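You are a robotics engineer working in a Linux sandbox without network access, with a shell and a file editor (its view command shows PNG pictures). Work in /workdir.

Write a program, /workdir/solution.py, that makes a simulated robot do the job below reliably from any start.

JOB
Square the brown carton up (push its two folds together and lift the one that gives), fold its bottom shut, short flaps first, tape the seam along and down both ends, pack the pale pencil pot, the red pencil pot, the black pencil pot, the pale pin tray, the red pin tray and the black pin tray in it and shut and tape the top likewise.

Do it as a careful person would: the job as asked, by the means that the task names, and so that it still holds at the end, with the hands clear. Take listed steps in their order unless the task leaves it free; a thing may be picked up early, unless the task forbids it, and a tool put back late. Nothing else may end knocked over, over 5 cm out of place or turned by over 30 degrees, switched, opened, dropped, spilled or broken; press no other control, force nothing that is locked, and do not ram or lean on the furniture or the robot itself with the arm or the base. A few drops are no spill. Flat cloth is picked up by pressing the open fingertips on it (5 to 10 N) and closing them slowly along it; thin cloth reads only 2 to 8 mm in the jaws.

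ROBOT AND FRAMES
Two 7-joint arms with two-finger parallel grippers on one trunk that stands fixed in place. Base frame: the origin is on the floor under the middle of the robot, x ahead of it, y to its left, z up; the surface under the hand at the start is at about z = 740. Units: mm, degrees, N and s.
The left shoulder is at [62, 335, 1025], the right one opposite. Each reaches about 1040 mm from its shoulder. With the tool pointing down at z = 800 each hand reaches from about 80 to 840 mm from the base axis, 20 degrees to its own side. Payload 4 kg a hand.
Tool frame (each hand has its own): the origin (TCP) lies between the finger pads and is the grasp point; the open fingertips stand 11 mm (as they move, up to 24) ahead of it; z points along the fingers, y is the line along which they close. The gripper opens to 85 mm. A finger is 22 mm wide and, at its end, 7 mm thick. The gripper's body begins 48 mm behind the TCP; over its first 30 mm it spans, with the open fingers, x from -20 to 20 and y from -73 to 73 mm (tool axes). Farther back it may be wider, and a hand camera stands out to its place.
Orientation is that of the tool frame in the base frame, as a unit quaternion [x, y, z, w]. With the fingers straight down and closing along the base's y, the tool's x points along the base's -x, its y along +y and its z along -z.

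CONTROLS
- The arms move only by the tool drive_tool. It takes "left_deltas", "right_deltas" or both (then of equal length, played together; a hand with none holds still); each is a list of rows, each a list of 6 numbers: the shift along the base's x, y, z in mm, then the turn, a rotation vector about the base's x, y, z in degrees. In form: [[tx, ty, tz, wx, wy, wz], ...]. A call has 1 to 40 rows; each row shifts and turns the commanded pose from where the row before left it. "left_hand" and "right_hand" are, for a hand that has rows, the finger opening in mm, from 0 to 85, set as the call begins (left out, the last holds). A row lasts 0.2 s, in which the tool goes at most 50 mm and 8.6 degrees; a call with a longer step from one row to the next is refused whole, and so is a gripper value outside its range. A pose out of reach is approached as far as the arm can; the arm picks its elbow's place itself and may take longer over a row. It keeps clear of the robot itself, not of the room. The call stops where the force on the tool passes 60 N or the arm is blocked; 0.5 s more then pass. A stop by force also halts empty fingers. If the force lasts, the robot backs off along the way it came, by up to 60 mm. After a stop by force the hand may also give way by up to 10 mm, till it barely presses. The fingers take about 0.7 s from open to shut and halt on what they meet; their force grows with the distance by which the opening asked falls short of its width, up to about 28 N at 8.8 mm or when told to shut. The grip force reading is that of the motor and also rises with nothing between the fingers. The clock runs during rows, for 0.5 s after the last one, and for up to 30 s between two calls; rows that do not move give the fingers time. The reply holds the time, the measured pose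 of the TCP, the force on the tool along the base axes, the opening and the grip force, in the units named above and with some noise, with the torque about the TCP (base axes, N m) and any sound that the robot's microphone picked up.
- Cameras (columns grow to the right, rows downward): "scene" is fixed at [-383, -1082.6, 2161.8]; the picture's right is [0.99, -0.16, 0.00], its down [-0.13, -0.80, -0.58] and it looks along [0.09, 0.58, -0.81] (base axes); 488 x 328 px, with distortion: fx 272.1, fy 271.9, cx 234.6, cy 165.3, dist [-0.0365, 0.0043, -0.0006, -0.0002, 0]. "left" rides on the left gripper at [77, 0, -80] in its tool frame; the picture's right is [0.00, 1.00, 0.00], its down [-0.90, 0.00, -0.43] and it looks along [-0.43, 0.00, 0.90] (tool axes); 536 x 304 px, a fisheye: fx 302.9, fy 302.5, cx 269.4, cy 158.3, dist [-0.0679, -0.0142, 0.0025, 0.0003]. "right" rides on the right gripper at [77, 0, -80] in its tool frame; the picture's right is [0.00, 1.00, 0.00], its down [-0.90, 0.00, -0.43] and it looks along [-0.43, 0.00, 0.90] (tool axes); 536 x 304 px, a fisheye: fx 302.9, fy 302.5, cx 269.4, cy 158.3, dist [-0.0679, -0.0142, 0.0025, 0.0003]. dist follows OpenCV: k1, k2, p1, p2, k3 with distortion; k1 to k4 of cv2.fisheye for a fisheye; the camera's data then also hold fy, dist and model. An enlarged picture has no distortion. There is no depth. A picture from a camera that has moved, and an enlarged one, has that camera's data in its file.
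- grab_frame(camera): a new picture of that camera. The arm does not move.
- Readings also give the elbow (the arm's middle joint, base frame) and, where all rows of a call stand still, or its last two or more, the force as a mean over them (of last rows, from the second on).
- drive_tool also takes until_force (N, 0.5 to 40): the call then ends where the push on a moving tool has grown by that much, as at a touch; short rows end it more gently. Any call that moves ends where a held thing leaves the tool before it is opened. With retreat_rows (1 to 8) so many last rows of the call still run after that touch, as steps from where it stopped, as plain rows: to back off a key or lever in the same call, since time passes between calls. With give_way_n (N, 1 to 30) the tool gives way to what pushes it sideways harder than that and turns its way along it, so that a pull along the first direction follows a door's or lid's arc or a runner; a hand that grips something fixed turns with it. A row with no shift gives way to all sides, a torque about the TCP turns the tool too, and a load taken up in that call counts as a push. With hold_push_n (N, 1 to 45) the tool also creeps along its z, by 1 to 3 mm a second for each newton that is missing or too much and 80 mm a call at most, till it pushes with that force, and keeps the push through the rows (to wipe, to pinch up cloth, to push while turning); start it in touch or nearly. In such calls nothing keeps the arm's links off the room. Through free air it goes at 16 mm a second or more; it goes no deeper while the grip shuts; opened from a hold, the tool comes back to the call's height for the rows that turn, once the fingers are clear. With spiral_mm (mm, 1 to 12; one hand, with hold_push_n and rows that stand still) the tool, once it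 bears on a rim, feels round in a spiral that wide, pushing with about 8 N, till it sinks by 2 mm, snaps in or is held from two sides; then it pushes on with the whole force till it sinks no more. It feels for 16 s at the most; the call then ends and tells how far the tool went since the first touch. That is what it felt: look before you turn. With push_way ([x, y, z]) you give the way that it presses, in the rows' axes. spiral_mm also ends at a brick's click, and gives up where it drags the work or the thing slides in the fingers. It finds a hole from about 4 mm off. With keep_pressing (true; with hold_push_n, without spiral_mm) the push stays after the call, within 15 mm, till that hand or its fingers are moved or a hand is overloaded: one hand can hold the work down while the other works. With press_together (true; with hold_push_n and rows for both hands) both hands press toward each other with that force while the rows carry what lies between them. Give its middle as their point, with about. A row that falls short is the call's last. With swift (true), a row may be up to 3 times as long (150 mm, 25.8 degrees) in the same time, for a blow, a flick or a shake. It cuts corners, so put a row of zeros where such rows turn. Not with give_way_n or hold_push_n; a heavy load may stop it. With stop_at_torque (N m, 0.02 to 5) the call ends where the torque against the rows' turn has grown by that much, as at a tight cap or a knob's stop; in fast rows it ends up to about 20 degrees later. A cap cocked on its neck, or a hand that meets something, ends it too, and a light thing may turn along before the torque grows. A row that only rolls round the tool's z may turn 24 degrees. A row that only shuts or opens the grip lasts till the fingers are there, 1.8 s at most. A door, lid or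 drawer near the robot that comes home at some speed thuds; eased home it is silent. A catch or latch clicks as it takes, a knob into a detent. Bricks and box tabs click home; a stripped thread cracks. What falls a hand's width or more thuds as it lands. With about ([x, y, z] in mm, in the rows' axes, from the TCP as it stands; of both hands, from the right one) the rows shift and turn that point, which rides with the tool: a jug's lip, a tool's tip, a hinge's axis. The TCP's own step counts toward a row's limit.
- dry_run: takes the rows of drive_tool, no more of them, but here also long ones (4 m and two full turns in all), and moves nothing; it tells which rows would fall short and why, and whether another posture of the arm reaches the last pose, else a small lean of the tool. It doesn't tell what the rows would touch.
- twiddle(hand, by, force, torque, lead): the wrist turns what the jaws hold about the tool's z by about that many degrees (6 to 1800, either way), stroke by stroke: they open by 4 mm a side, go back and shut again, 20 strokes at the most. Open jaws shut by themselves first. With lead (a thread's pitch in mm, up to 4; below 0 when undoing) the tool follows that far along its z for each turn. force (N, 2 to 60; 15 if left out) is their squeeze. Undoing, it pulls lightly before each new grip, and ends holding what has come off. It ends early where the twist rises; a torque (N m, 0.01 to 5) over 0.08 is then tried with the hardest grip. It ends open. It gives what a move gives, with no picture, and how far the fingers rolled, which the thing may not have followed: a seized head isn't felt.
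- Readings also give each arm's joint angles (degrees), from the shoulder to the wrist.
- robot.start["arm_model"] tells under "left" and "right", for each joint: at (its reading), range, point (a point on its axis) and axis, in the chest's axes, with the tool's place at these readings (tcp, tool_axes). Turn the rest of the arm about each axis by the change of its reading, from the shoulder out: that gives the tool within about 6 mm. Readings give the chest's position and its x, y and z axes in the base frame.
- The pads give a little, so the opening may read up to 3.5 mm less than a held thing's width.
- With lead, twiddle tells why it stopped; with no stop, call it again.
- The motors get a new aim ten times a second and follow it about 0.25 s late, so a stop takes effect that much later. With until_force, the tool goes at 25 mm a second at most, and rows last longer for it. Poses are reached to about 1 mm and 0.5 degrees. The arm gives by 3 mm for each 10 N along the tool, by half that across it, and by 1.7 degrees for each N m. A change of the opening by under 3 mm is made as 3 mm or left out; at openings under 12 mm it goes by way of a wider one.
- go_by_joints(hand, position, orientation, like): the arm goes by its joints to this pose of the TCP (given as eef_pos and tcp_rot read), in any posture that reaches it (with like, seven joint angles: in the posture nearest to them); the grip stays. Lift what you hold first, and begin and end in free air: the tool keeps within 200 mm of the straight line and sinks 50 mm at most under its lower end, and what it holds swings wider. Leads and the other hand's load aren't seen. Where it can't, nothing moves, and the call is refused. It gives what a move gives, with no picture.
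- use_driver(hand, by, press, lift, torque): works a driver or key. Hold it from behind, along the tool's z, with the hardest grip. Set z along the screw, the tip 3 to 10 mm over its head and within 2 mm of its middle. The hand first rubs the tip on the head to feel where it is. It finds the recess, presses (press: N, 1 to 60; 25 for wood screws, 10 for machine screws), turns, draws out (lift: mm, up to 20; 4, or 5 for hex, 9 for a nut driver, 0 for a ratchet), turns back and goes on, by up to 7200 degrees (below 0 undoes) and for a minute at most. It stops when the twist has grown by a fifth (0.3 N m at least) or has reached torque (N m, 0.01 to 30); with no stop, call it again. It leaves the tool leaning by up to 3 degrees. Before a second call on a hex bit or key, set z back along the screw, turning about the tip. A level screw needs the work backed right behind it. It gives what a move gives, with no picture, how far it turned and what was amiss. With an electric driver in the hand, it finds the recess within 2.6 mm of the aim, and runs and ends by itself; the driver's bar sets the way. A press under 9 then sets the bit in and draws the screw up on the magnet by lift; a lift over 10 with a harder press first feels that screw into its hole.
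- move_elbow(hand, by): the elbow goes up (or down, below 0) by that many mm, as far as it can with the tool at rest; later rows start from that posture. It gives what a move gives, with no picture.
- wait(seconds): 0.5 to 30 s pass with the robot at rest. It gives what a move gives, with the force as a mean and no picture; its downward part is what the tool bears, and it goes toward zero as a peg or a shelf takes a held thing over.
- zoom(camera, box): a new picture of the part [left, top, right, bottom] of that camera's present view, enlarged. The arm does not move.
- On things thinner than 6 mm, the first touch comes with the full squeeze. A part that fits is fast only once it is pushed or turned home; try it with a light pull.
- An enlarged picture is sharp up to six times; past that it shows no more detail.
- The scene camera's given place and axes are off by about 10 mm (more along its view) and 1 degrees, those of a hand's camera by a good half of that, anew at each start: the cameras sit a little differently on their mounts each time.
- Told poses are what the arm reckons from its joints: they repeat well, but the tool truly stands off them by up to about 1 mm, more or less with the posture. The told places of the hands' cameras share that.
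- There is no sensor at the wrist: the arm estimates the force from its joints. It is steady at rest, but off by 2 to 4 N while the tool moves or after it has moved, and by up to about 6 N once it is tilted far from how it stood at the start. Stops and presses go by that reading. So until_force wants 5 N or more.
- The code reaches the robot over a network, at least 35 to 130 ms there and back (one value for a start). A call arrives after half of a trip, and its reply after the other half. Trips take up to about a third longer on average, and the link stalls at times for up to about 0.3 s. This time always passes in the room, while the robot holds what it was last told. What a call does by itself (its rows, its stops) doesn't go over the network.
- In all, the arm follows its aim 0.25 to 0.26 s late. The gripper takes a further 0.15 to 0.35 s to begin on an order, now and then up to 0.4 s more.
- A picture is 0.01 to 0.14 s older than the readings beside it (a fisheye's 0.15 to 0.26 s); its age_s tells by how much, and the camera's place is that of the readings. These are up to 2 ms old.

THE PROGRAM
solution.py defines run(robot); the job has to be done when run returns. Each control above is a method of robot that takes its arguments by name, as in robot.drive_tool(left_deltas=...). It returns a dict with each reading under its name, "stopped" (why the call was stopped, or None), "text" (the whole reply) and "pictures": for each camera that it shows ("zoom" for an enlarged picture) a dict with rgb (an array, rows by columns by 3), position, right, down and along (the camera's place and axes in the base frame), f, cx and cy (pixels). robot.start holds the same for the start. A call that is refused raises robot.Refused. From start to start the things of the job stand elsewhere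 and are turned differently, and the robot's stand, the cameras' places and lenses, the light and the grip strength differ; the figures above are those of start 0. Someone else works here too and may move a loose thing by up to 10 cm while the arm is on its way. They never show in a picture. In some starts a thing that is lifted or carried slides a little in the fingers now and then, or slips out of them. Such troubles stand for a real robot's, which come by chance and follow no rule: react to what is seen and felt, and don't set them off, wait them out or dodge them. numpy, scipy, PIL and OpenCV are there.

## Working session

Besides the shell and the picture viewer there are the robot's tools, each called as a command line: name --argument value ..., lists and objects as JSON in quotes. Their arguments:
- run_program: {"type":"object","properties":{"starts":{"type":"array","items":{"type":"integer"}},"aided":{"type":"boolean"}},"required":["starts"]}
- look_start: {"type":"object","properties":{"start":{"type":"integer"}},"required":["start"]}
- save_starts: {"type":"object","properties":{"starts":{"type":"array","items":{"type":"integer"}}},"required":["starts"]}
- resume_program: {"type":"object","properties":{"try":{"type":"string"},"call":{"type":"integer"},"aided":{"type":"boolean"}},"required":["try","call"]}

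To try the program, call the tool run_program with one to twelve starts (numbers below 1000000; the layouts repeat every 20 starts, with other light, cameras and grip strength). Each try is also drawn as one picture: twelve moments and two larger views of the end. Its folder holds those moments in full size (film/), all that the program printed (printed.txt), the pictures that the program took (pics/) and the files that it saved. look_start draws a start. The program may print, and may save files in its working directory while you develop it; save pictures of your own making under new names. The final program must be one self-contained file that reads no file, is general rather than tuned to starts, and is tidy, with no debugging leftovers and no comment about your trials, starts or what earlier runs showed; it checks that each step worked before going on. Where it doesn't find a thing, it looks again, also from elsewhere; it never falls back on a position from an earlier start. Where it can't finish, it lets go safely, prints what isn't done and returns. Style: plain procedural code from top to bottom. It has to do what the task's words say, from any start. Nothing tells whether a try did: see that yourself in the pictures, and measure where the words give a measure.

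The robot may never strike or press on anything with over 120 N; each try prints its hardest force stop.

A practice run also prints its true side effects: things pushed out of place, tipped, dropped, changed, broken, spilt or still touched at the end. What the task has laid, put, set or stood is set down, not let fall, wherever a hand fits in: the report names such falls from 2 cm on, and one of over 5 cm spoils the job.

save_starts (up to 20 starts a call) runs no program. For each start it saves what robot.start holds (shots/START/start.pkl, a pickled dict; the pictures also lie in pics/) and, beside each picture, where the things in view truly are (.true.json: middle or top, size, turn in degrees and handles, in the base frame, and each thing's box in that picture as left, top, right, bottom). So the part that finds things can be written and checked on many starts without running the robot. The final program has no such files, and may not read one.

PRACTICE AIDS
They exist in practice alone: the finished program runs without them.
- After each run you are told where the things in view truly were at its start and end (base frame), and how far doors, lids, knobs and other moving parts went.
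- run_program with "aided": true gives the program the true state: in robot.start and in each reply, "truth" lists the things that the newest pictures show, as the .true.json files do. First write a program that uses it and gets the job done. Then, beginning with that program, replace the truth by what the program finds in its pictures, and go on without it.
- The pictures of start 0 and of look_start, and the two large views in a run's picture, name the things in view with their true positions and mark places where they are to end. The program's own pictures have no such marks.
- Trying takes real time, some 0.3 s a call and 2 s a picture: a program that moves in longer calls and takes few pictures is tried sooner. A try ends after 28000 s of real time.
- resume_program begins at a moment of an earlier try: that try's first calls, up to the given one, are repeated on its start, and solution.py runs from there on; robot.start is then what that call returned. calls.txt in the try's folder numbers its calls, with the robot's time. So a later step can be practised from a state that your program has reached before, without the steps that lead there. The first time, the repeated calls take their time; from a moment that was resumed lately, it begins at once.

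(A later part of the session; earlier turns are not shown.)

run_program --starts '[0,1,2,6]' --aided true

```text
start 0: the program ran to its end; ended at 65 s after 26 calls; force stops 0; side effects: none; picture: runs/053_start0/film.png
truly, at the start (base frame, mm): brown carton middle [473.0, -307.0, 742.0], turned -105.0 degrees; pale pencil pot middle [357.0, 175.0, 775.0], turned 55.0 degrees; brown carton inside top [432.0, -296.0, 823.0], turned -105.0 degrees; red pencil pot middle [357.0, 45.0, 775.0], turned -108.0 degrees; black pencil pot middle [603.0, 117.0, 775.0], turned -4.0 degrees; pale pin tray middle [345.0, -67.0, 757.0], turned -99.0 degrees; red pin tray middle [484.0, -78.0, 757.0], turned -170.0 degrees; black pin tray middle [511.0, 44.0, 757.0], turned -16.0 degrees; brown carton left wall middle [481.0, -278.0, 748.0], turned to 2.0 degrees (shut 90.0, open 0.0); brown carton left bottom flap middle [399.0, -256.0, 748.0], turned to 0.0 degrees (shut 90.0, open 0.0); brown carton front bottom flap middle [387.0, -284.0, 742.0], turned to 0.0 degrees (shut 90.0, open 0.0); brown carton back wall middle [431.0, -462.0, 751.0], turned to 178.0 degrees (shut 90.0, open 0.0); brown carton back bottom flap middle [345.0, -438.0, 751.0], turned to 0.0 degrees (shut 90.0, open 0.0); brown carton left top flap middle [563.0, -301.0, 748.0], turned to 0.0 degrees (shut 90.0, open 0.0); brown carton front top flap middle [558.0, -331.0, 742.0], turned to 0.0 degrees (shut 90.0, open 0.0); brown carton back top flap middle [516.0, -485.0, 751.0], turned to 0.0 degrees (shut 90.0, open 0.0)
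truly, at the end (base frame, mm): brown carton middle [473.0, -307.0, 742.0], turned -105.0 degrees; pale pencil pot middle [357.0, 175.0, 775.0], turned 55.0 degrees; brown carton inside top [432.0, -296.0, 823.0], turned -105.0 degrees; red pencil pot middle [357.0, 45.0, 775.0], turned -108.0 degrees; black pencil pot middle [603.0, 117.0, 775.0], turned -4.0 degrees; pale pin tray middle [345.0, -67.0, 757.0], turned -99.0 degrees; red pin tray middle [484.0, -78.0, 757.0], turned -170.0 degrees; black pin tray middle [511.0, 44.0, 757.0], turned -16.0 degrees; red tape gun middle [490.0, -701.0, 769.0], turned 23.0 degrees; brown carton left wall middle [481.0, -278.0, 748.0], turned to 2.0 degrees (shut 90.0, open 0.0); brown carton back wall middle [431.0, -462.0, 751.0], turned to 178.0 degrees (shut 90.0, open 0.0); brown carton left bottom flap middle [399.0, -256.0, 748.0], turned to 0.0 degrees (shut 90.0, open 0.0); brown carton right bottom flap middle [341.0, -468.0, 745.0], turned to -0.0 degrees (shut 90.0, open 0.0); brown carton back top flap middle [516.0, -485.0, 751.0], turned to 0.0 degrees (shut 90.0, open 0.0); brown carton back bottom flap middle [345.0, -438.0, 751.0], turned to 0.0 degrees (shut 90.0, open 0.0); brown carton left top flap middle [563.0, -301.0, 748.0], turned to 0.0 degrees (shut 90.0, open 0.0)
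truly, parts that move: brown carton left wall turns from 90 (shut) to 0 (open) degrees: 2 at the start, 2 to 2 on the way, 2 at the end; brown carton left bottom flap turns from 90 (shut) to 0 (open) degrees: 0 at the start, 0 to 0 on the way, 0 at the end; brown carton front bottom flap turns from 90 (shut) to 0 (open) degrees: 0 at the start, 0 to 0 on the way, 0 at the end; brown carton back wall turns from 90 (shut) to 0 (open) degrees: 178 at the start, 178 to 178 on the way, 178 at the end; brown carton back bottom flap turns from 90 (shut) to 0 (open) degrees: 0 at the start, 0 to 0 on the way, 0 at the end; brown carton left top flap turns from 90 (shut) to 0 (open) degrees: 0 at the start, 0 to 0 on the way, 0 at the end; brown carton front top flap turns from 90 (shut) to 0 (open) degrees: 0 at the start, 0 to 0 on the way, 0 at the end; brown carton back top flap turns from 90 (shut) to 0 (open) degrees: 0 at the start, 0 to 0 on the way, 0 at the end
square_up:1009 > come_near:905 > travel:288 > move:251 Failed('the left hand did not get where it should') ['left hand out of reach, approached as far as the arm can: row 10 (row 10: joint 4 at its end (1 is at the shoulder); short by 28.0 mm and 7.0 degrees)']

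start 1: the program ran to its end; ended at 71 s after 27 calls; force stops 0; side effects: none; picture: runs/053_start1/film.png
truly, at the start (base frame, mm): brown carton middle [588.0, -225.0, 742.0], turned -105.0 degrees; pale pencil pot middle [438.0, 32.0, 775.0], turned 101.0 degrees; brown carton inside top [547.0, -214.0, 823.0], turned -105.0 degrees; red pencil pot middle [495.0, 208.0, 775.0], turned -172.0 degrees; black pencil pot middle [534.0, 116.0, 775.0], turned -140.0 degrees; pale pin tray middle [388.0, -104.0, 757.0], turned -43.0 degrees; red pin tray middle [405.0, 199.0, 757.0], turned -129.0 degrees; black pin tray middle [572.0, 11.0, 757.0], turned -171.0 degrees; brown carton front bottom flap middle [502.0, -202.0, 742.0], turned to 0.0 degrees (shut 90.0, open 0.0); brown carton left bottom flap middle [513.0, -174.0, 748.0], turned to 0.0 degrees (shut 90.0, open 0.0); brown carton back bottom flap middle [461.0, -356.0, 751.0], turned to 0.0 degrees (shut 90.0, open 0.0); brown carton left wall middle [595.0, -195.0, 748.0], turned to 2.0 degrees (shut 90.0, open 0.0); brown carton back wall middle [547.0, -379.0, 751.0], turned to 178.0 degrees (shut 90.0, open 0.0); brown carton left top flap middle [678.0, -217.0, 748.0], turned to 0.0 degrees (shut 90.0, open 0.0); brown carton front top flap middle [674.0, -247.0, 742.0], turned to 0.0 degrees (shut 90.0, open 0.0); brown carton back top flap middle [633.0, -402.0, 751.0], turned to 0.0 degrees (shut 90.0, open 0.0)
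truly, at the end (base frame, mm): brown carton middle [588.0, -225.0, 742.0], turned -105.0 degrees; pale pencil pot middle [438.0, 32.0, 775.0], turned 101.0 degrees; brown carton inside top [547.0, -214.0, 823.0], turned -105.0 degrees; red pencil pot middle [495.0, 208.0, 775.0], turned -172.0 degrees; black pencil pot middle [534.0, 116.0, 775.0], turned -140.0 degrees; pale pin tray middle [388.0, -104.0, 757.0], turned -43.0 degrees; red pin tray middle [405.0, 199.0, 757.0], turned -129.0 degrees; black pin tray middle [572.0, 11.0, 757.0], turned -171.0 degrees; brown carton right wall middle [539.0, -408.0, 745.0], turned to 2.0 degrees (shut 90.0, open 0.0); brown carton back wall middle [547.0, -379.0, 751.0], turned to 178.0 degrees (shut 90.0, open 0.0); brown carton left bottom flap middle [513.0, -174.0, 748.0], turned to 0.0 degrees (shut 90.0, open 0.0); brown carton left wall middle [595.0, -195.0, 748.0], turned to 2.0 degrees (shut 90.0, open 0.0); red tape gun middle [546.0, -689.0, 769.0], turned 35.0 degrees; brown carton right top flap middle [621.0, -430.0, 745.0], turned to -0.0 degrees (shut 90.0, open 0.0); brown carton back top flap middle [633.0, -402.0, 751.0], turned to 0.0 degrees (shut 90.0, open 0.0); brown carton back bottom flap middle [461.0, -356.0, 751.0], turned to 0.0 degrees (shut 90.0, open 0.0)
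truly, parts that move: brown carton front bottom flap turns from 90 (shut) to 0 (open) degrees: 0 at the start, 0 to 0 on the way, 0 at the end; brown carton left bottom flap turns from 90 (shut) to 0 (open) degrees: 0 at the start, 0 to 0 on the way, 0 at the end; brown carton back bottom flap turns from 90 (shut) to 0 (open) degrees: 0 at the start, 0 to 0 on the way, 0 at the end; brown carton left wall turns from 90 (shut) to 0 (open) degrees: 2 at the start, 2 to 2 on the way, 2 at the end; brown carton back wall turns from 90 (shut) to 0 (open) degrees: 178 at the start, 178 to 178 on the way, 178 at the end; brown carton left top flap turns from 90 (shut) to 0 (open) degrees: 0 at the start, 0 to 0 on the way, 0 at the end; brown carton front top flap turns from 90 (shut) to 0 (open) degrees: 0 at the start, 0 to 0 on the way, 0 at the end; brown carton back top flap turns from 90 (shut) to 0 (open) degrees: 0 at the start, 0 to 0 on the way, 0 at the end
square_up:1009 > come_near:905 > travel:288 > move:251 Failed('the left hand did not get where it should') ['left hand out of reach, approached as far as the arm can: row 9 (row 9: joint 4 at its end (1 is at the shoulder); short by 21.0 mm and 6.0 degrees)']

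start 2: the program ran to its end; ended at 60 s after 26 calls; force stops 0; side effects: none; picture: runs/053_start2/film.png
truly, at the start (base frame, mm): brown carton middle [504.0, -306.0, 742.0], turned -107.0 degrees; pale pencil pot middle [535.0, -93.0, 775.0], turned 177.0 degrees; brown carton inside top [464.0, -294.0, 823.0], turned -107.0 degrees; red pencil pot middle [612.0, -90.0, 775.0], turned -3.0 degrees; black pencil pot middle [374.0, 14.0, 775.0], turned -6.0 degrees; pale pin tray middle [432.0, -80.0, 757.0], turned -145.0 degrees; red pin tray middle [495.0, 113.0, 757.0], turned 23.0 degrees; black pin tray middle [646.0, 167.0, 757.0], turned 43.0 degrees; brown carton left bottom flap middle [432.0, -253.0, 748.0], turned to 0.0 degrees (shut 90.0, open 0.0); brown carton left wall middle [513.0, -277.0, 748.0], turned to 2.0 degrees (shut 90.0, open 0.0); brown carton front bottom flap middle [419.0, -280.0, 742.0], turned to 0.0 degrees (shut 90.0, open 0.0); brown carton left top flap middle [594.0, -301.0, 748.0], turned to 0.0 degrees (shut 90.0, open 0.0); brown carton front top flap middle [590.0, -331.0, 742.0], turned to 0.0 degrees (shut 90.0, open 0.0); brown carton back bottom flap middle [374.0, -434.0, 751.0], turned to 0.0 degrees (shut 90.0, open 0.0); brown carton back wall middle [459.0, -459.0, 751.0], turned to 178.0 degrees (shut 90.0, open 0.0); brown carton back top flap middle [544.0, -484.0, 751.0], turned to 0.0 degrees (shut 90.0, open 0.0)
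truly, at the end (base frame, mm): brown carton middle [504.0, -306.0, 742.0], turned -107.0 degrees; pale pencil pot middle [535.0, -93.0, 775.0], turned 177.0 degrees; brown carton inside top [464.0, -294.0, 823.0], turned -107.0 degrees; red pencil pot middle [612.0, -90.0, 775.0], turned -3.0 degrees; black pencil pot middle [374.0, 14.0, 775.0], turned -6.0 degrees; pale pin tray middle [432.0, -80.0, 757.0], turned -145.0 degrees; red pin tray middle [495.0, 113.0, 757.0], turned 23.0 degrees; black pin tray middle [646.0, 167.0, 757.0], turned 43.0 degrees; red tape gun middle [500.0, -730.0, 769.0], turned 9.0 degrees; brown carton left wall middle [513.0, -277.0, 748.0], turned to 2.0 degrees (shut 90.0, open 0.0); brown carton back wall middle [459.0, -459.0, 751.0], turned to 178.0 degrees (shut 90.0, open 0.0); brown carton left bottom flap middle [432.0, -253.0, 748.0], turned to 0.0 degrees (shut 90.0, open 0.0); brown carton right top flap middle [532.0, -512.0, 745.0], turned to -0.0 degrees (shut 90.0, open 0.0); brown carton back top flap middle [544.0, -484.0, 751.0], turned to 0.0 degrees (shut 90.0, open 0.0); brown carton back bottom flap middle [374.0, -434.0, 751.0], turned to 0.0 degrees (shut 90.0, open 0.0); brown carton left top flap middle [594.0, -301.0, 748.0], turned to 0.0 degrees (shut 90.0, open 0.0)
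truly, parts that move: brown carton left bottom flap turns from 90 (shut) to 0 (open) degrees: 0 at the start, 0 to 0 on the way, 0 at the end; brown carton left wall turns from 90 (shut) to 0 (open) degrees: 2 at the start, 2 to 2 on the way, 2 at the end; brown carton front bottom flap turns from 90 (shut) to 0 (open) degrees: 0 at the start, 0 to 0 on the way, 0 at the end; brown carton left top flap turns from 90 (shut) to 0 (open) degrees: 0 at the start, 0 to 0 on the way, 0 at the end; brown carton front top flap turns from 90 (shut) to 0 (open) degrees: 0 at the start, 0 to 0 on the way, 0 at the end; brown carton back bottom flap turns from 90 (shut) to 0 (open) degrees: 0 at the start, 0 to 0 on the way, 0 at the end; brown carton back wall turns from 90 (shut) to 0 (open) degrees: 178 at the start, 178 to 178 on the way, 178 at the end; brown carton back top flap turns from 90 (shut) to 0 (open) degrees: 0 at the start, 0 to 0 on the way, 0 at the end
square_up:1009 > come_near:905 > travel:288 > move:251 Failed('the left hand did not get where it should') ['left hand out of reach, approached as far as the arm can: row 13 (row 13: joint 4 at its end (1 is at the shoulder); short by 7.0 mm and 2.0 degrees)']

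start 6: the program ran to its end; ended at 50 s after 17 calls; force stops 0; side effects: none; picture: runs/053_start6/film.png
truly, at the start (base frame, mm): brown carton middle [554.0, -135.0, 742.0], turned -114.0 degrees; pale pencil pot middle [470.0, 316.0, 775.0], turned 123.0 degrees; brown carton inside top [516.0, -118.0, 823.0], turned -114.0 degrees; red pencil pot middle [593.0, 303.0, 775.0], turned 141.0 degrees; black pencil pot middle [425.0, 182.0, 775.0], turned 172.0 degrees; pale pin tray middle [428.0, 88.0, 757.0], turned 42.0 degrees; red pin tray middle [537.0, 163.0, 757.0], turned 21.0 degrees; black pin tray middle [748.0, 122.0, 757.0], turned 135.0 degrees; brown carton left wall middle [567.0, -108.0, 748.0], turned to 2.0 degrees (shut 90.0, open 0.0); brown carton left bottom flap middle [489.0, -73.0, 748.0], turned to 0.0 degrees (shut 90.0, open 0.0); brown carton front bottom flap middle [473.0, -98.0, 742.0], turned to 0.0 degrees (shut 90.0, open 0.0); brown carton left top flap middle [644.0, -143.0, 748.0], turned to 0.0 degrees (shut 90.0, open 0.0); brown carton front top flap middle [635.0, -172.0, 742.0], turned to 0.0 degrees (shut 90.0, open 0.0); brown carton back wall middle [488.0, -281.0, 751.0], turned to 178.0 degrees (shut 90.0, open 0.0); brown carton back bottom flap middle [407.0, -244.0, 751.0], turned to 0.0 degrees (shut 90.0, open 0.0); brown carton back top flap middle [569.0, -317.0, 751.0], turned to 0.0 degrees (shut 90.0, open 0.0)
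truly, at the end (base frame, mm): pale pencil pot middle [470.0, 316.0, 775.0], turned 123.0 degrees; brown carton inside top [516.0, -118.0, 823.0], turned -114.0 degrees; red pencil pot middle [593.0, 303.0, 775.0], turned 141.0 degrees; black pencil pot middle [425.0, 182.0, 775.0], turned 172.0 degrees; pale pin tray middle [428.0, 88.0, 757.0], turned 42.0 degrees; red pin tray middle [537.0, 163.0, 757.0], turned 21.0 degrees; black pin tray middle [748.0, 122.0, 757.0], turned 135.0 degrees; brown carton left wall middle [567.0, -108.0, 748.0], turned to 2.0 degrees (shut 90.0, open 0.0); brown carton right wall middle [476.0, -308.0, 745.0], turned to 2.0 degrees (shut 90.0, open 0.0); brown carton back wall middle [488.0, -281.0, 751.0], turned to 178.0 degrees (shut 90.0, open 0.0); brown carton left bottom flap middle [489.0, -73.0, 748.0], turned to 0.0 degrees (shut 90.0, open 0.0); brown carton left top flap middle [644.0, -143.0, 748.0], turned to 0.0 degrees (shut 90.0, open 0.0); brown carton right top flap middle [553.0, -343.0, 745.0], turned to -0.0 degrees (shut 90.0, open 0.0); brown carton back top flap middle [569.0, -317.0, 751.0], turned to 0.0 degrees (shut 90.0, open 0.0); brown carton back bottom flap middle [407.0, -244.0, 751.0], turned to 0.0 degrees (shut 90.0, open 0.0); brown carton front bottom flap middle [473.0, -98.0, 742.0], turned to 0.0 degrees (shut 90.0, open 0.0)
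truly, parts that move: brown carton left wall turns from 90 (shut) to 0 (open) degrees: 2 at the start, 2 to 2 on the way, 2 at the end; brown carton left bottom flap turns from 90 (shut) to 0 (open) degrees: 0 at the start, 0 to 0 on the way, 0 at the end; brown carton front bottom flap turns from 90 (shut) to 0 (open) degrees: 0 at the start, 0 to 0 on the way, 0 at the end; brown carton left top flap turns from 90 (shut) to 0 (open) degrees: 0 at the start, 0 to 0 on the way, 0 at the end; brown carton front top flap turns from 90 (shut) to 0 (open) degrees: 0 at the start, 0 to 0 on the way, 0 at the end; brown carton back wall turns from 90 (shut) to 0 (open) degrees: 178 at the start, 178 to 178 on the way, 178 at the end; brown carton back bottom flap turns from 90 (shut) to 0 (open) degrees: 0 at the start, 0 to 0 on the way, 0 at the end; brown carton back top flap turns from 90 (shut) to 0 (open) degrees: 0 at the start, 0 to 0 on the way, 0 at the end
square_up:1009 > come_near:905 > travel:288 > move:251 Failed('the left hand did not get where it should') ['left hand out of reach, approached as far as the arm can: row 15 (row 15: joint 4, 6 at its end (1 is at the shoulder); short by 7.0 mm and 2.0 degrees)']
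```

```bash
cd /workdir; for d in runs/053*; do echo == $d; cut -c1-150 $d/log.txt; done
```

```text
== runs/053_start0
0 find the things t 0.0
1 make room for the carton t 15.0
  41 tape gun [ 446.3 -705.4   23.6] 0.96 err [-2.7 -0.4  0.6]
  51 tape gun [ 486.8 -702.    23.5] 0.96 err [-3.2 -1.   0.5]
2 square the carton up t 51.3
== runs/053_start1
0 find the things t 0.0
1 make room for the carton t 20.1
  45 tape gun [ 545.1 -653.1   34.7] 0.94 err [ 0.1 -1.1  0.7]
  57 tape gun [ 545.5 -689.3   34.9] 0.96 err [-0.5 -0.3 -0.1]
2 square the carton up t 57.2
== runs/053_start2
0 find the things t 0.0
1 make room for the carton t 20.0
  44 tape gun [ 495.2 -695.     9.4] 0.95 err [-1.8 -1.   0.4]
  54 tape gun [ 498.5 -731.5    9.8] 0.96 err [-1.5 -1.5  0.8]
2 square the carton up t 54.5
== runs/053_start6
0 find the things t 0.0
1 make room for the carton t 26.1
2 square the carton up t 26.1
```

```bash
cd /workdir; wc -l s/*.py; cat s/a_head.py s/b_move.py
```

```text
  114 s/a_head.py
  174 s/b_move.py
  262 s/c_see.py
  283 s/d_plan.py
   69 s/dev.py
  380 s/e_job.py
 1282 total
"""Square a flat carton up, tape its bottom, pack six things in it and tape its top.

Units are mm, degrees and N in the robot's base frame. A pose is (position, rotation matrix).
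The carton's own axes are u (along the seam, from its left end to its right end), v (across
the seam, away from the robot) and UP.
"""
from bisect import insort
from itertools import product
from types import SimpleNamespace

import cv2
import numpy as np
from scipy.optimize import least_squares
from scipy.spatial import ConvexHull
from scipy.spatial.transform import Rotation

HANDS = ('left', 'right')
SIDE = {'left': -1, 'right': 1}        # the end of the carton, along u, that each hand works at
UP = np.array([0.0, 0.0, 1.0])
TABLE = 740.0
MAST = np.array([-60.0, 0.0])          # the post that stands behind and between the arms

POT, TRAY = (52, 52, 70), (80, 52, 34)
ITEMS = {'pale pencil pot': POT, 'red pencil pot': POT, 'black pencil pot': POT,
         'pale pin tray': TRAY, 'red pin tray': TRAY, 'black pin tray': TRAY}

# The carton's outer half sizes, and the length of its flaps.
HALF_LENGTH, HALF_WIDTH, HALF_HEIGHT, FLAP = 113.0, 83.0, 48.0, 82.0
SURE = 0.6                             # the share of an outline that pictures must bear out
SQUARED = ('lying carton', 'inverted carton', 'upright carton')

# The tape gun's own frame: x from the handle to the nose, z along the roll's axle.
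GUN_HEIGHT = TABLE + 29
ROLLER = np.array([141.5, -50.5, 0.0])
HUB = np.array([37.5, 8.5, 25.0])

# A hand camera in its tool's frame: place, and axes right, down, along as columns.
CAMERA_AT = np.array([77.0, 0.0, -80.0])
CAMERA_AXES = np.array([[0, 1, 0], [-0.9027, 0, -0.4302], [-0.4302, 0, 0.9027]]).T

now = SimpleNamespace()                # the robot, its last readings and what is known of the scene


class Failed(Exception):
    """A step did not work and cannot be put right."""


# ---------------------------------------------------------------- geometry

def sin(degrees):
    return np.sin(np.radians(degrees))


def cos(degrees):
    return np.cos(np.radians(degrees))


def unit(vector):
    return np.asarray(vector, float) / np.linalg.norm(vector)


def turn(axis, degrees):
    return Rotation.from_rotvec(unit(axis) * degrees, degrees=True).as_matrix()


def spin(rotation_vector):
    return Rotation.from_rotvec(rotation_vector, degrees=True).as_matrix()


def turn_between(first, second):
    return Rotation.from_matrix(second @ first.T).as_rotvec(degrees=True)


def heading(yaw):
    """The level axes u and v of a thing that is turned by yaw."""
    return np.array([cos(yaw), sin(yaw), 0.0]), np.array([-sin(yaw), cos(yaw), 0.0])


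def tool_axes(fingers, camera_side):
    """The tool's rotation, from the way its fingers point and the side its camera is on."""
    z = unit(fingers)
    x = unit(camera_side - z * (camera_side @ z))
    return np.column_stack([x, np.cross(z, x), z])


def shifted(pose, shift):
    return pose[0] + shift, pose[1]


def block(x, y, z):
    return np.array(list(product(x, y, z)), float)


def drum(x, y, radius, z):
    angles = np.arange(0, 360, 15)
    return np.array([(x + radius * cos(a), y + radius * sin(a), h) for a in angles for h in z])


def tip_reach(gap):
    """How far the fingertips stand ahead of the TCP."""
    return np.interp(gap, [0, 40, 50, 70, 85], [24, 22.7, 22.3, 17, 11])


def hand_blocks(gap):
    """The hand's bulk in the tool frame: fingers, body, camera and wrist."""
    tip, inner = tip_reach(gap), gap / 2
    blocks = []
    for s in (-1, 1):
        blocks += [block((-11, 11), (s * inner, s * (inner + 8)), (tip - 24, tip)),
                   block((-14, 14), (s * inner, s * (inner + 15)), (tip - 40, tip - 24)),
                   block((-20, 20), (s * inner, s * min(73, inner + 36)), (tip - 56, tip - 40)),
                   block((-20, 20), (0, s * min(73, inner + 62)), (-85, tip - 56))]
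    return blocks + [block((-36, 36), (-36, 36), (-135, -75)), block((-56, 99), (-18, 18), (-124, -86)),
                     block((-40, 78), (-47, 47), (-160, -135)), block((-44, 44), (-44, 44), (-330, -160))]


# ---------------------------------------------------------------- the arms' kinematics

def read_arms(start):
    chest = np.array(start['chest position'])
    now.arm = {}
    for hand in HANDS:
        model = start['arm_model'][hand]
        axes = np.array([unit(axis) for axis in model['axis']])
        now.arm[hand] = SimpleNamespace(
            at=np.array(model['at']), range=np.array(model['range']), points=np.array(model['point']) + chest,
            axes=axes, cross=[np.cross(np.eye(3), axis) for axis in axes], tcp=np.array(model['tcp']) + chest,
            tool=Rotation.from_matrix(np.array(model['tool_axes']).T).as_matrix())


def forward(hand, postures):
    """For each posture: the tool's position and rotation, and the joints' points and axes."""
    arm, points, axes = now.arm[hand], [], []
    sines, cosines = sin(postures - arm.at)[..., None, None], cos(postures - arm.at)[..., None, None]
    rotation, shift = np.tile(np.eye(3), (len(postures), 1, 1)), 0
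    for i, cross in enumerate(arm.cross):
        points.append(rotation @ arm.points[i] + shift)
        axes.append(rotation @ arm.axes[i])
        rotation = rotation @ (np.eye(3) + sines[:, i] * cross + (1 - cosines[:, i]) * (cross @ cross))
        shift = points[i] - rotation @ arm.points[i]
    return rotation @ arm.tcp + shift, rotation @ arm.tool, np.stack(points, 1), np.stack(axes, 1)


def inverse(hand, postures, pose, rounds):
    """Bend each posture toward the pose. Returns them, how far each misses it, and the elbows."""
    for _ in range(rounds):
        position, rotation, points, axes = forward(hand, postures)
        error = np.hstack([pose[0] - position,
                           300 * Rotation.from_matrix(pose[1] @ rotation.transpose(0, 2, 1)).as_rotvec()])
        miss = np.linalg.norm(error, axis=1)
        if miss.max() < 0.5:
            break
        levers = np.concatenate([np.cross(axes, position[:, None] - points), 300 * axes], axis=2)
        error *= np.minimum(1, 120 / (miss + 1e-9))[:, None]
        step = levers @ np.linalg.solve(levers.transpose(0, 2, 1) @ levers + 100 * np.eye(6), error[..., None])
        postures = postures + np.degrees(step[..., 0])
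    return postures, miss, points[:, 3]


def in_steps(path, step, swing):
    poses = path[:1]
    for position, rotation in path[1:]:
        start, rotation_vector = poses[-1], turn_between(poses[-1][1], rotation)
        count = int(max(np.linalg.norm(position - start[0]) / step, np.linalg.norm(rotation_vector) / swing)) + 1
        poses += [(start[0] + (position - start[0]) * k / count, spin(rotation_vector * k / count) @ start[1])
                  for k in range(1, count + 1)]
    return poses


def strain(hand, postures, path):
    """How awkward the path is at its worst, from each posture: joint limits, reach, a low elbow."""
    worst, limits = 0, now.arm[hand].range
    for pose in in_steps(path, 70, 18):
        postures, miss, elbow = inverse(hand, postures, pose, 5)
        room = np.minimum(postures - limits[:, 0], limits[:, 1] - postures)
        cost = (np.maximum(0, 22 - room) ** 2).sum(1) / 50 + np.minimum(miss, 100) * (miss > 1)
        cost += (np.maximum(0, 1150 - elbow[:, 2]) / 50) ** 2 + (1450 - elbow[:, 2]) / 300
        cost += (postures[:, 2] / 120) ** 2 + (np.maximum(0, 200 + SIDE[hand] * elbow[:, 1]) / 90) ** 2
        cost += (np.maximum(0, 220 - np.linalg.norm(elbow[:, :2] - MAST, axis=1)) / 25) ** 2
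        worst = np.maximum(worst, cost)
    return worst


def best_posture(hand, path):
    """The joint angles to begin the path with, and their strain."""
    bearing = SIDE[hand] * np.degrees(np.arctan2(path[0][0][1] + SIDE[hand] * 330, path[0][0][0] - 60))
    seeds = np.array([[bearing + 0.8 * swivel, 30, swivel, 90, twist, 70, 0]
                      for swivel in range(-90, 91, 20) for twist in (0, 90, -90)], float)
    postures, miss, _ = inverse(hand, seeds, path[0], 35)
    postures = np.vstack([postures[miss < 1], postures[miss < 1] * [1, 1, 1, 1, 1, -1, 1] + [0, 0, 0, 0, 180, 0, 180]])
    postures = (postures + 180) % 360 - 180
    limits = now.arm[hand].range
    postures = postures[((postures > limits[:, 0]) & (postures < limits[:, 1])).all(1)]
    if not len(postures):
        return None, 200
    costs = strain(hand, postures, path)
    return postures[costs.argmin()], costs.min()


# ---------------------------------------------------------------- moving

def command(control, **arguments):
    now.last = getattr(now.robot, control)(**arguments)
    return now.last['stopped']


def pose_of(hand):
    return np.array(now.last[hand + '_eef_pos'], float), Rotation.from_quat(now.last[hand + '_tcp_rot']).as_matrix()


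def gap_of(hand):
    return now.last[hand + '_finger_gap']


def force_on(hand):
    return np.array(now.last[hand + '_force'], float)


def rows_to(ways, step, swing):
    """Rows that take the hands through their waypoints together, and the waypoint of each row."""
    rows, legs, at = {hand: [] for hand in ways}, [], dict(now.aim)
    for leg, poses in enumerate(zip(*ways.values())):
        deltas = [np.r_[pose[0] - at[hand][0], turn_between(at[hand][1], pose[1])] for hand, pose in zip(ways, poses)]
        count = int(max(max(np.linalg.norm(d[:3]) / step, np.linalg.norm(d[3:]) / swing) for d in deltas)) + 1
        for hand, delta in zip(ways, deltas):
            rows[hand] += [(delta / count).tolist()] * count
        legs += [leg] * count
        at = dict(zip(ways, poses))
    return rows, legs


def move(ways, gaps={}, step=45, swing=8, rest=0, give=6):
    """Drive the hands through their waypoints. They must end within give mm of the last."""
    rows, legs = rows_to(ways, step, swing)
    for first in range(0, len(legs) + rest, 40):
        began = now.last['time']
        stopped = command('drive_tool', **{hand + '_hand': gap for hand, gap in gaps.items()},
                          **{hand + '_deltas': (rows[hand] + [[0] * 6] * rest)[first:first + 40] for hand in ways})
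        now.heard += now.last['text']
        if stopped:
            now.aim.update({hand: pose_of(hand) for hand in ways})
            if 'left the tool' not in stopped or now.held:
                raise Failed(stopped)
            leg = legs[min(first + max(0, int((now.last['time'] - began - 1) / 0.2)), len(legs) - 1)]
            return move({hand: way[leg:] for hand, way in ways.items()}, gaps, step, swing, rest, give)
    for hand, way in ways.items():
        position, rotation = pose_of(hand)
        now.aim[hand] = (position, rotation) if hand + ' hand out of reach' in now.last['text'] else way[-1]
        if np.linalg.norm(position - way[-1][0]) > give or np.linalg.norm(turn_between(rotation, way[-1][1])) > give / 2:
            now.aim[hand] = position, rotation
            raise Failed(f'the {hand} hand did not get where it should')


def set_fingers(hand, gap):
    move({hand: [now.aim[hand]]}, {hand: gap}, rest=6, give=20)


def raised(pose, height):
    return shifted(pose, UP * max(0, height - pose[0][2]))


def change_posture(hand, pose, posture, splits=2):
    """Go to the pose by the joints; where no way is found, by way of a posture halfway there."""
    try:
        stopped = command('go_by_joints', hand=hand, position=pose[0].tolist(), like=posture.tolist(),
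                          orientation=Rotation.from_matrix(pose[1]).as_quat().tolist())
    except now.robot.Refused:
        if splits:
            halfway = (posture + np.array([now.last[hand + '_joint angles']])) / 2
            middle = (pose[0] + pose_of(hand)[0]) / 2 + 40 * UP, forward(hand, halfway)[1][0]
            change_posture(hand, middle, inverse(hand, halfway, middle, 20)[0][0], splits - 1)
            change_posture(hand, pose, posture, splits - 1)
        return
    now.aim[hand] = pose_of(hand)
    if stopped:
        raise Failed(stopped)


def travel(paths, gaps={}, height=1090):
    """Take the hands over everything to the start of their paths, in postures that suit the rest."""
    move({hand: [raised(now.aim[hand], height)] for hand in paths}, give=60)
    for hand, path in paths.items():
        path = [raised(path[0], height)] + path
        posture, cost = best_posture(hand, path)
        direct = strain(hand, np.array([now.last[hand + '_joint angles']]), [now.aim[hand]] + path)[0]
        if posture is not None and direct > cost + 2:
            change_posture(hand, path[0], posture)
    move({hand: [raised(path[0], height), path[0]] for hand, path in paths.items()}, gaps, rest=1)
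```

```bash
cd /workdir; cat s/c_see.py
```

```text
# ---------------------------------------------------------------- shapes of the things
# A shape is a list of convex solids, each given by its corner points. A thing's place is
# x, y and yaw; for the squared carton its skew and the angles of its eight flaps follow.

def carton_frame(name, place):
    """The squared carton's middle and its axes: u, across the seam, and along the tube."""
    u, v = heading(place[2])
    if name == 'lying carton':
        return np.array([*place[:2], TABLE + 3 + 80 * cos(place[3])]), np.column_stack([u, UP, -v])
    height = HALF_HEIGHT + (FLAP - 1 if name == 'inverted carton' else 2)
    return np.array([*place[:2], TABLE + height]), np.column_stack([u, v, UP])


def carton_shape(name, place):
    middle, axes = carton_frame(name, place)
    u, across, tube = axes.T
    across, end = across * cos(place[3]) + u * sin(place[3]), u * cos(place[3]) - across * sin(place[3])
    solids = [middle + block((-HALF_LENGTH, HALF_LENGTH), (-HALF_WIDTH, HALF_WIDTH),
                             (-HALF_HEIGHT, HALF_HEIGHT)) @ np.array([u, across, tube])]
    walls = [(s * HALF_LENGTH * u, s * end, 77 * across, -4) for s in (-1, 1)]
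    walls += [(s * HALF_WIDTH * across, s * axes[:, 1], 108 * u, 0) for s in (-1, 1)]
    for angle, (way, (wall, out, half, drop)) in zip(place[4:], product((tube, -tube), walls)):
        flap = FLAP * (way * cos(angle) - out * sin(angle))
        solids.append(middle + wall + way * (HALF_HEIGHT + drop)
                      + block((-1, 1), (0, 1), (-3, 0)) @ np.array([half, flap, out * cos(angle) + way * sin(angle)]))
    return solids


def shape(name, place):
    if name in ITEMS:
        length, width, height = ITEMS[name]
        solids = [block((-length / 2, length / 2), (-width / 2, width / 2), (0, height))]
    elif name == 'flat carton':
        solids = [block((-190, 190), (-46, 46), (0, 9)), block((-187, 187), (-129, 129), (0, 9))]
    elif name == 'tape gun':
        solids = [drum(*HUB[:2], 54, (5, 53)), block((-153, -23), (-28, -6), (15, 43)),
                  drum(*ROLLER[:2], 12, (4, 54))]
    elif name == 'leaflet':
        solids = [np.vstack([block((-210, 210), (-97, 97), (0,)), block((-210, 210), (0,), (265,))])]
    else:
        return carton_shape(name, place)
    return [solid @ turn(UP, place[2]).T + [*place[:2], TABLE] for solid in solids]


# ---------------------------------------------------------------- pictures

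def ramp(value, low, high):
    return np.clip((value - low) / (high - low), 0, 1)


def read_picture(hand, picture, hands):
    """A picture with its colours taken relative to the table's, and the hands masked out."""
    rgb = picture['rgb'].astype(np.float32) + 2
    red, green, blue = rgb.transpose(2, 0, 1)
    table = (green > 1.2 * red) & (blue > 1.08 * red) & (green > 40)
    if table.mean() > 0.1 or hand not in now.table_colour:
        now.table_colour[hand] = np.median(rgb[table], axis=0)
    rgb /= now.table_colour[hand]
    red, green, blue = cv2.GaussianBlur(rgb, (0, 0), 0.6).transpose(2, 0, 1)
    shot = SimpleNamespace(hand=hand, picture=picture, rgb=rgb, warm=np.log(2 * red / (green + blue)),
                           yellow=np.log(green / blue), light=np.log((red + green + blue) / 3))
    hidden = np.zeros(rgb.shape[:2], np.uint8)
    eye, axes = camera(shot)
    for (position, rotation), gap in hands:
        for solid in hand_blocks(gap):
            corners = solid @ rotation.T + position
            ahead = (corners - eye) @ axes[:, 2] > 15
            if ahead.sum() >= 4:
                cv2.fillConvexPoly(hidden, cv2.convexHull(project(shot, corners[ahead]).astype(np.int32)), 1)
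    shot.clear = 1 - cv2.dilate(hidden, np.ones((15, 15))).astype(np.float32)
    return shot


def camera(shot, mount=None):
    """The camera's place and axes, put right by the error of its mount."""
    mount = now.mount[shot.hand] if mount is None else mount
    axes = np.column_stack([shot.picture[k] for k in ('right', 'down', 'along')])
    return shot.picture['position'] + axes @ mount[:3], axes @ spin(mount[3:])


def project(shot, points, mount=None):
    eye, axes = camera(shot, mount)
    lens, local = shot.picture, (points - eye) @ axes
    radius = np.hypot(local[..., 0], local[..., 1]) + 1e-9
    angle = np.minimum(np.arctan2(radius, local[..., 2]), 1.4)
    bent = angle * np.polyval([*lens['dist'][::-1], 1], angle ** 2)
    return local[..., :2] * (bent / radius)[..., None] * [lens['f'], lens['fy']] + [lens['cx'], lens['cy']]


def sample(image, pixels):
    return cv2.remap(np.asarray(image, np.float32), pixels.astype(np.float32), None, cv2.INTER_LINEAR)


def colour_of(name, shot):
    """How much each pixel looks like the thing, from 0 to 1."""
    warm, light = shot.warm, shot.light
    if name == 'table':
        return ramp(warm, 0.32, 0.2) * ramp(shot.yellow, -0.2, -0.12)
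    if name == 'leaflet':
        return ramp(warm, 0.22, 0.3) * ramp(warm, 0.55, 0.45) * ramp(light, 0.1, 0.35)
    if name == 'tape gun':
        return ramp(warm, 0.85, 1.0)
    if 'carton' in name:
        return ramp(warm, 0.5, 0.62) * ramp(warm, 1.15, 0.95)
    if 'red' in name:
        return ramp(warm, 0.85, 1.1) * ramp(shot.yellow, 0.65, 0.5)
    if 'pale' in name:
        return ramp(warm, 0.35, 0.48) * ramp(warm, 0.8, 0.68) * ramp(light, 0.05, 0.4)
    return ramp(warm, 0.28, 0.42) * ramp(warm, 1.0, 0.8) * ramp(light, -0.1, -0.4)


# ---------------------------------------------------------------- finding things

def level_map(shots, name, height, middle, span, cell):
    """A level cut through the scene: the colour's mean and its greatest value over the shots."""
    steps = np.arange(-span, span + cell / 2, cell)
    grid = np.stack(np.broadcast_arrays(middle[0] + steps[None], middle[1] + steps[:, None], height), -1)
    pixels = [project(shot, grid) for shot in shots]
    seen = np.array([sample(shot.clear, p) for shot, p in zip(shots, pixels)])
    values = seen * [sample(colour_of(name, shot), p) for shot, p in zip(shots, pixels)]
    return values.sum(0) / np.maximum(seen.sum(0), 1), values.max(0), grid


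def search(name, shots, guess, span, swing):
    """Rough places of a thing, best first: its colour along its rim, with the table round it."""
    cell, rim = (2.5, 3) if name in ITEMS else (4, 3)
    solids = shape(name, np.r_[0, 0, 0, guess[3:]])
    solids = solids[:1] if name in SQUARED else solids
    height = TABLE if name == 'leaflet' else np.mean([solid[:, 2].max() for solid in solids])
    radius = int(np.linalg.norm(np.vstack(solids)[:, :2], axis=1).max() / cell) + 7
    colour, _, grid = level_map(shots, name, height, guess, span + radius * cell, cell)
    _, table, _ = level_map(shots, 'table', height, guess, span + radius * cell, cell)
    found = []
    for yaw in guess[2] + np.arange(-swing, swing + 1, 10 if name in ITEMS else 3):
        mask = np.zeros((2 * radius + 1,) * 2, np.uint8)
        for solid in solids:
            corners = (solid @ turn(UP, yaw).T)[:, :2] / cell + radius
            cv2.fillConvexPoly(mask, cv2.convexHull(np.round(corners * 16).astype(np.int32)), 1, shift=4)
        inner = mask - cv2.erode(mask, None, iterations=rim)
        outer = cv2.dilate(mask, None, iterations=4) - cv2.dilate(mask, None, iterations=1)
        inside, outside = [cv2.matchTemplate(image.astype(np.float32), (band / band.sum()).astype(np.float32),
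                                             cv2.TM_CCORR) for image, band in ((colour, inner), (table, outer))]
        score = inside * (0.2 + outside)
        row, column = np.unravel_index(score.argmax(), score.shape)
        found.append((score.max(), np.r_[grid[row + radius, column + radius, :2], yaw, guess[3:]]))
    found.sort(key=lambda entry: -entry[0])
    places = []
    for score, place in found:
        if score >= 0.65 * found[0][0] and all(np.abs(place - other).max() > 20 for other in places):
            places.append(place)
    return places[:3]


def outline(solids, shot):
    """Points on the silhouette, as weights of the solids' corners, and its outward normals."""
    corners = np.vstack(solids)
    eye, axes = camera(shot)
    ahead = unit(corners.mean(0) - eye)
    local = (corners - eye) @ tool_axes(ahead, axes[:, 0])
    flat = local[:, :2] / np.maximum(local[:, 2:], 20) * shot.picture['f']
    starts = np.cumsum([0] + [len(solid) for solid in solids])
    rings = [a + cv2.convexHull(flat[a:b].astype(np.float32), returnPoints=False)[:, 0]
             for a, b in zip(starts, starts[1:])]
    first, second = np.concatenate(rings), np.concatenate([np.roll(ring, -1) for ring in rings])
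    counts = np.maximum(1, np.linalg.norm(flat[second] - flat[first], axis=1) / 5).astype(int)
    share = np.concatenate([(np.arange(n) + 0.5) / n for n in counts])[:, None]
    first, second = np.repeat(first, counts), np.repeat(second, counts)
    weights = np.eye(len(corners))[first] * (1 - share) + np.eye(len(corners))[second] * share
    along = flat[second] - flat[first]
    beyond = weights @ flat + 2 * along[:, ::-1] * [1, -1] / (np.linalg.norm(along, axis=1)[:, None] + 1e-9)
    free = np.ones(len(weights), bool)
    for ring in rings:
        edges, offsets = flat[np.roll(ring, -1)] - flat[ring], beyond[:, None] - flat[ring]
        free &= (edges[:, 0] * offsets[..., 1] - edges[:, 1] * offsets[..., 0] < 0).any(1)
    points = weights[free] @ corners
    along = project(shot, points + 0.01 * (corners[second] - corners[first])[free]) - project(shot, points)
    return weights[free], along[:, ::-1] * [1, -1] / (np.linalg.norm(along, axis=1)[:, None] + 1e-9)


def find_edges(shot, inside, pixels, normals, reach):
    """Where, along each normal, the thing gives way to its background (nan: nowhere near)."""
    steps = np.arange(-reach - 3, reach + 3.1, 0.5)
    lines = pixels[:, None] + steps[:, None] * normals[:, None]
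    thing, clear = sample(inside, lines) > 0, sample(shot.clear, lines) > 0.99
    crossing = thing[:, 2:-7] & thing[:, 4:-5] & ~thing[:, 5:-4] & ~thing[:, 9:] & clear[:, :-9] & clear[:, 9:]
    rough = steps[4:-5][np.where(crossing, np.abs(steps[4:-5]), np.inf).argmin(1)] + 0.25
    rgb = sample(shot.rgb, lines)
    change = np.gradient(rgb.mean(2), axis=1) ** 2 + 4 * np.gradient(rgb[..., 0] - rgb[..., 1:].mean(2), axis=1) ** 2
    weight = change ** 1.5 * (np.abs(steps - rough[:, None]) < 2.6) + 1e-12
    middle = len(steps) // 2
    telling = clear[:, middle] & (crossing.any(1) | ~thing[:, middle - 5])
    return np.where(crossing.any(1), weight @ steps / weight.sum(1), np.nan), telling


def fit(model, guess, spread, shots, reaches=(10, 6, 3), inside=lambda shot: shot.warm - 0.28, mounts=None):
    """Fit a model's silhouette to the shots. Returns its values and how well the shots bear it out."""
    values = np.array(guess, float)
    for reach in reaches:
        matches, near, told, drawn = [], 0, 0, 0
        solids = model(values)
        for shot in shots:
            weights, normals = outline(solids, shot)
            pixels = project(shot, weights @ np.vstack(solids))
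            closeness = max(1, 500 / np.linalg.norm(np.vstack(solids).mean(0) - camera(shot)[0]))
            offsets, telling = find_edges(shot, inside(shot), pixels, normals, round(reach * closeness))
            good = np.isfinite(offsets)
            matches.append((shot, weights[good], normals[good], (pixels + offsets[:, None] * normals)[good]))
            near += (np.abs(offsets[good]) < 1.5 * closeness).sum()
            told += telling.sum()
            drawn += (sample(shot.clear, pixels[None]) > 0.99).sum()

        def misses(trial):
            corners = np.vstack(model(trial))
            errors = np.concatenate([((project(shot, w @ corners, mounts and trial[mounts[shot.hand]]) - edge)
                                      * n).sum(1) for shot, w, n, edge in matches])
            soft = reach / 4
            return np.r_[np.sign(errors) * soft * np.sqrt(np.log1p((errors / soft) ** 2)) / 2, (trial - guess) / spread]

        values = least_squares(misses, values, x_scale=spread, diff_step=None, max_nfev=8).x
        for hand, columns in (mounts or {}).items():
            now.mount[hand] = values[columns]
    return values, near / max(told, 0.3 * drawn, 40)


def spread_of(name):
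    """How far a thing's place may be from where it is expected."""
    return np.array([20.0, 20, 15] + ([8] + [15] * 4 + [3] * 4) * (name in SQUARED))


def locate(name, shots, guess, span=130, swing=45, trusted=True):
    """A thing's place from the shots, and how sure that is: first where it was, then round about."""
    def refine(place):
        return fit(lambda p: shape(name, p), place, spread_of(name), shots, (12, 8, 4, 3))
    results = [refine(guess)] if trusted else []
    if not results or results[0][1] < 0.75:
        results += [refine(place) for place in search(name, shots, np.array(guess, float), span, swing)]
    return max(results, key=lambda result: result[1])


def calibrate(shots):
    """Fit the things and both cameras' mounts together, so that all the shots agree."""
    names = [name for name in now.places if name != 'leaflet']
    mounts = {hand: 3 * len(names) + 6 * i + np.arange(6) for i, hand in enumerate(HANDS)}

    def scene(values):
        return [solid for i, name in enumerate(names) for solid in shape(name, values[3 * i:3 * i + 3])]
    guess = np.r_[np.concatenate([now.places[name] for name in names]), now.mount['left'], now.mount['right']]
    spread = np.r_[np.tile([20, 20, 15], len(names)), np.tile([6, 6, 12, 1, 1, 1], 2)]
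    values, agreement = fit(scene, guess, spread, shots, (12, 8, 5, 3), mounts=mounts)
    now.places.update({name: values[3 * i:3 * i + 3] for i, name in enumerate(names)})
    return agreement


def table_edges(shots):
    """The lines that bound the table's top."""
    _, seen, grid = level_map(shots, 'table', TABLE, (550, -200), 800, 8)
    _, patches, sizes, _ = cv2.connectedComponentsWithStats(
        cv2.morphologyEx((seen > 0.7).astype(np.uint8), cv2.MORPH_OPEN, np.ones((3, 3))))
    areas = sizes[1:, cv2.CC_STAT_AREA]
    return ConvexHull(grid[np.isin(patches, 1 + np.flatnonzero(areas > 0.15 * areas.max()))][:, :2]).equations
```

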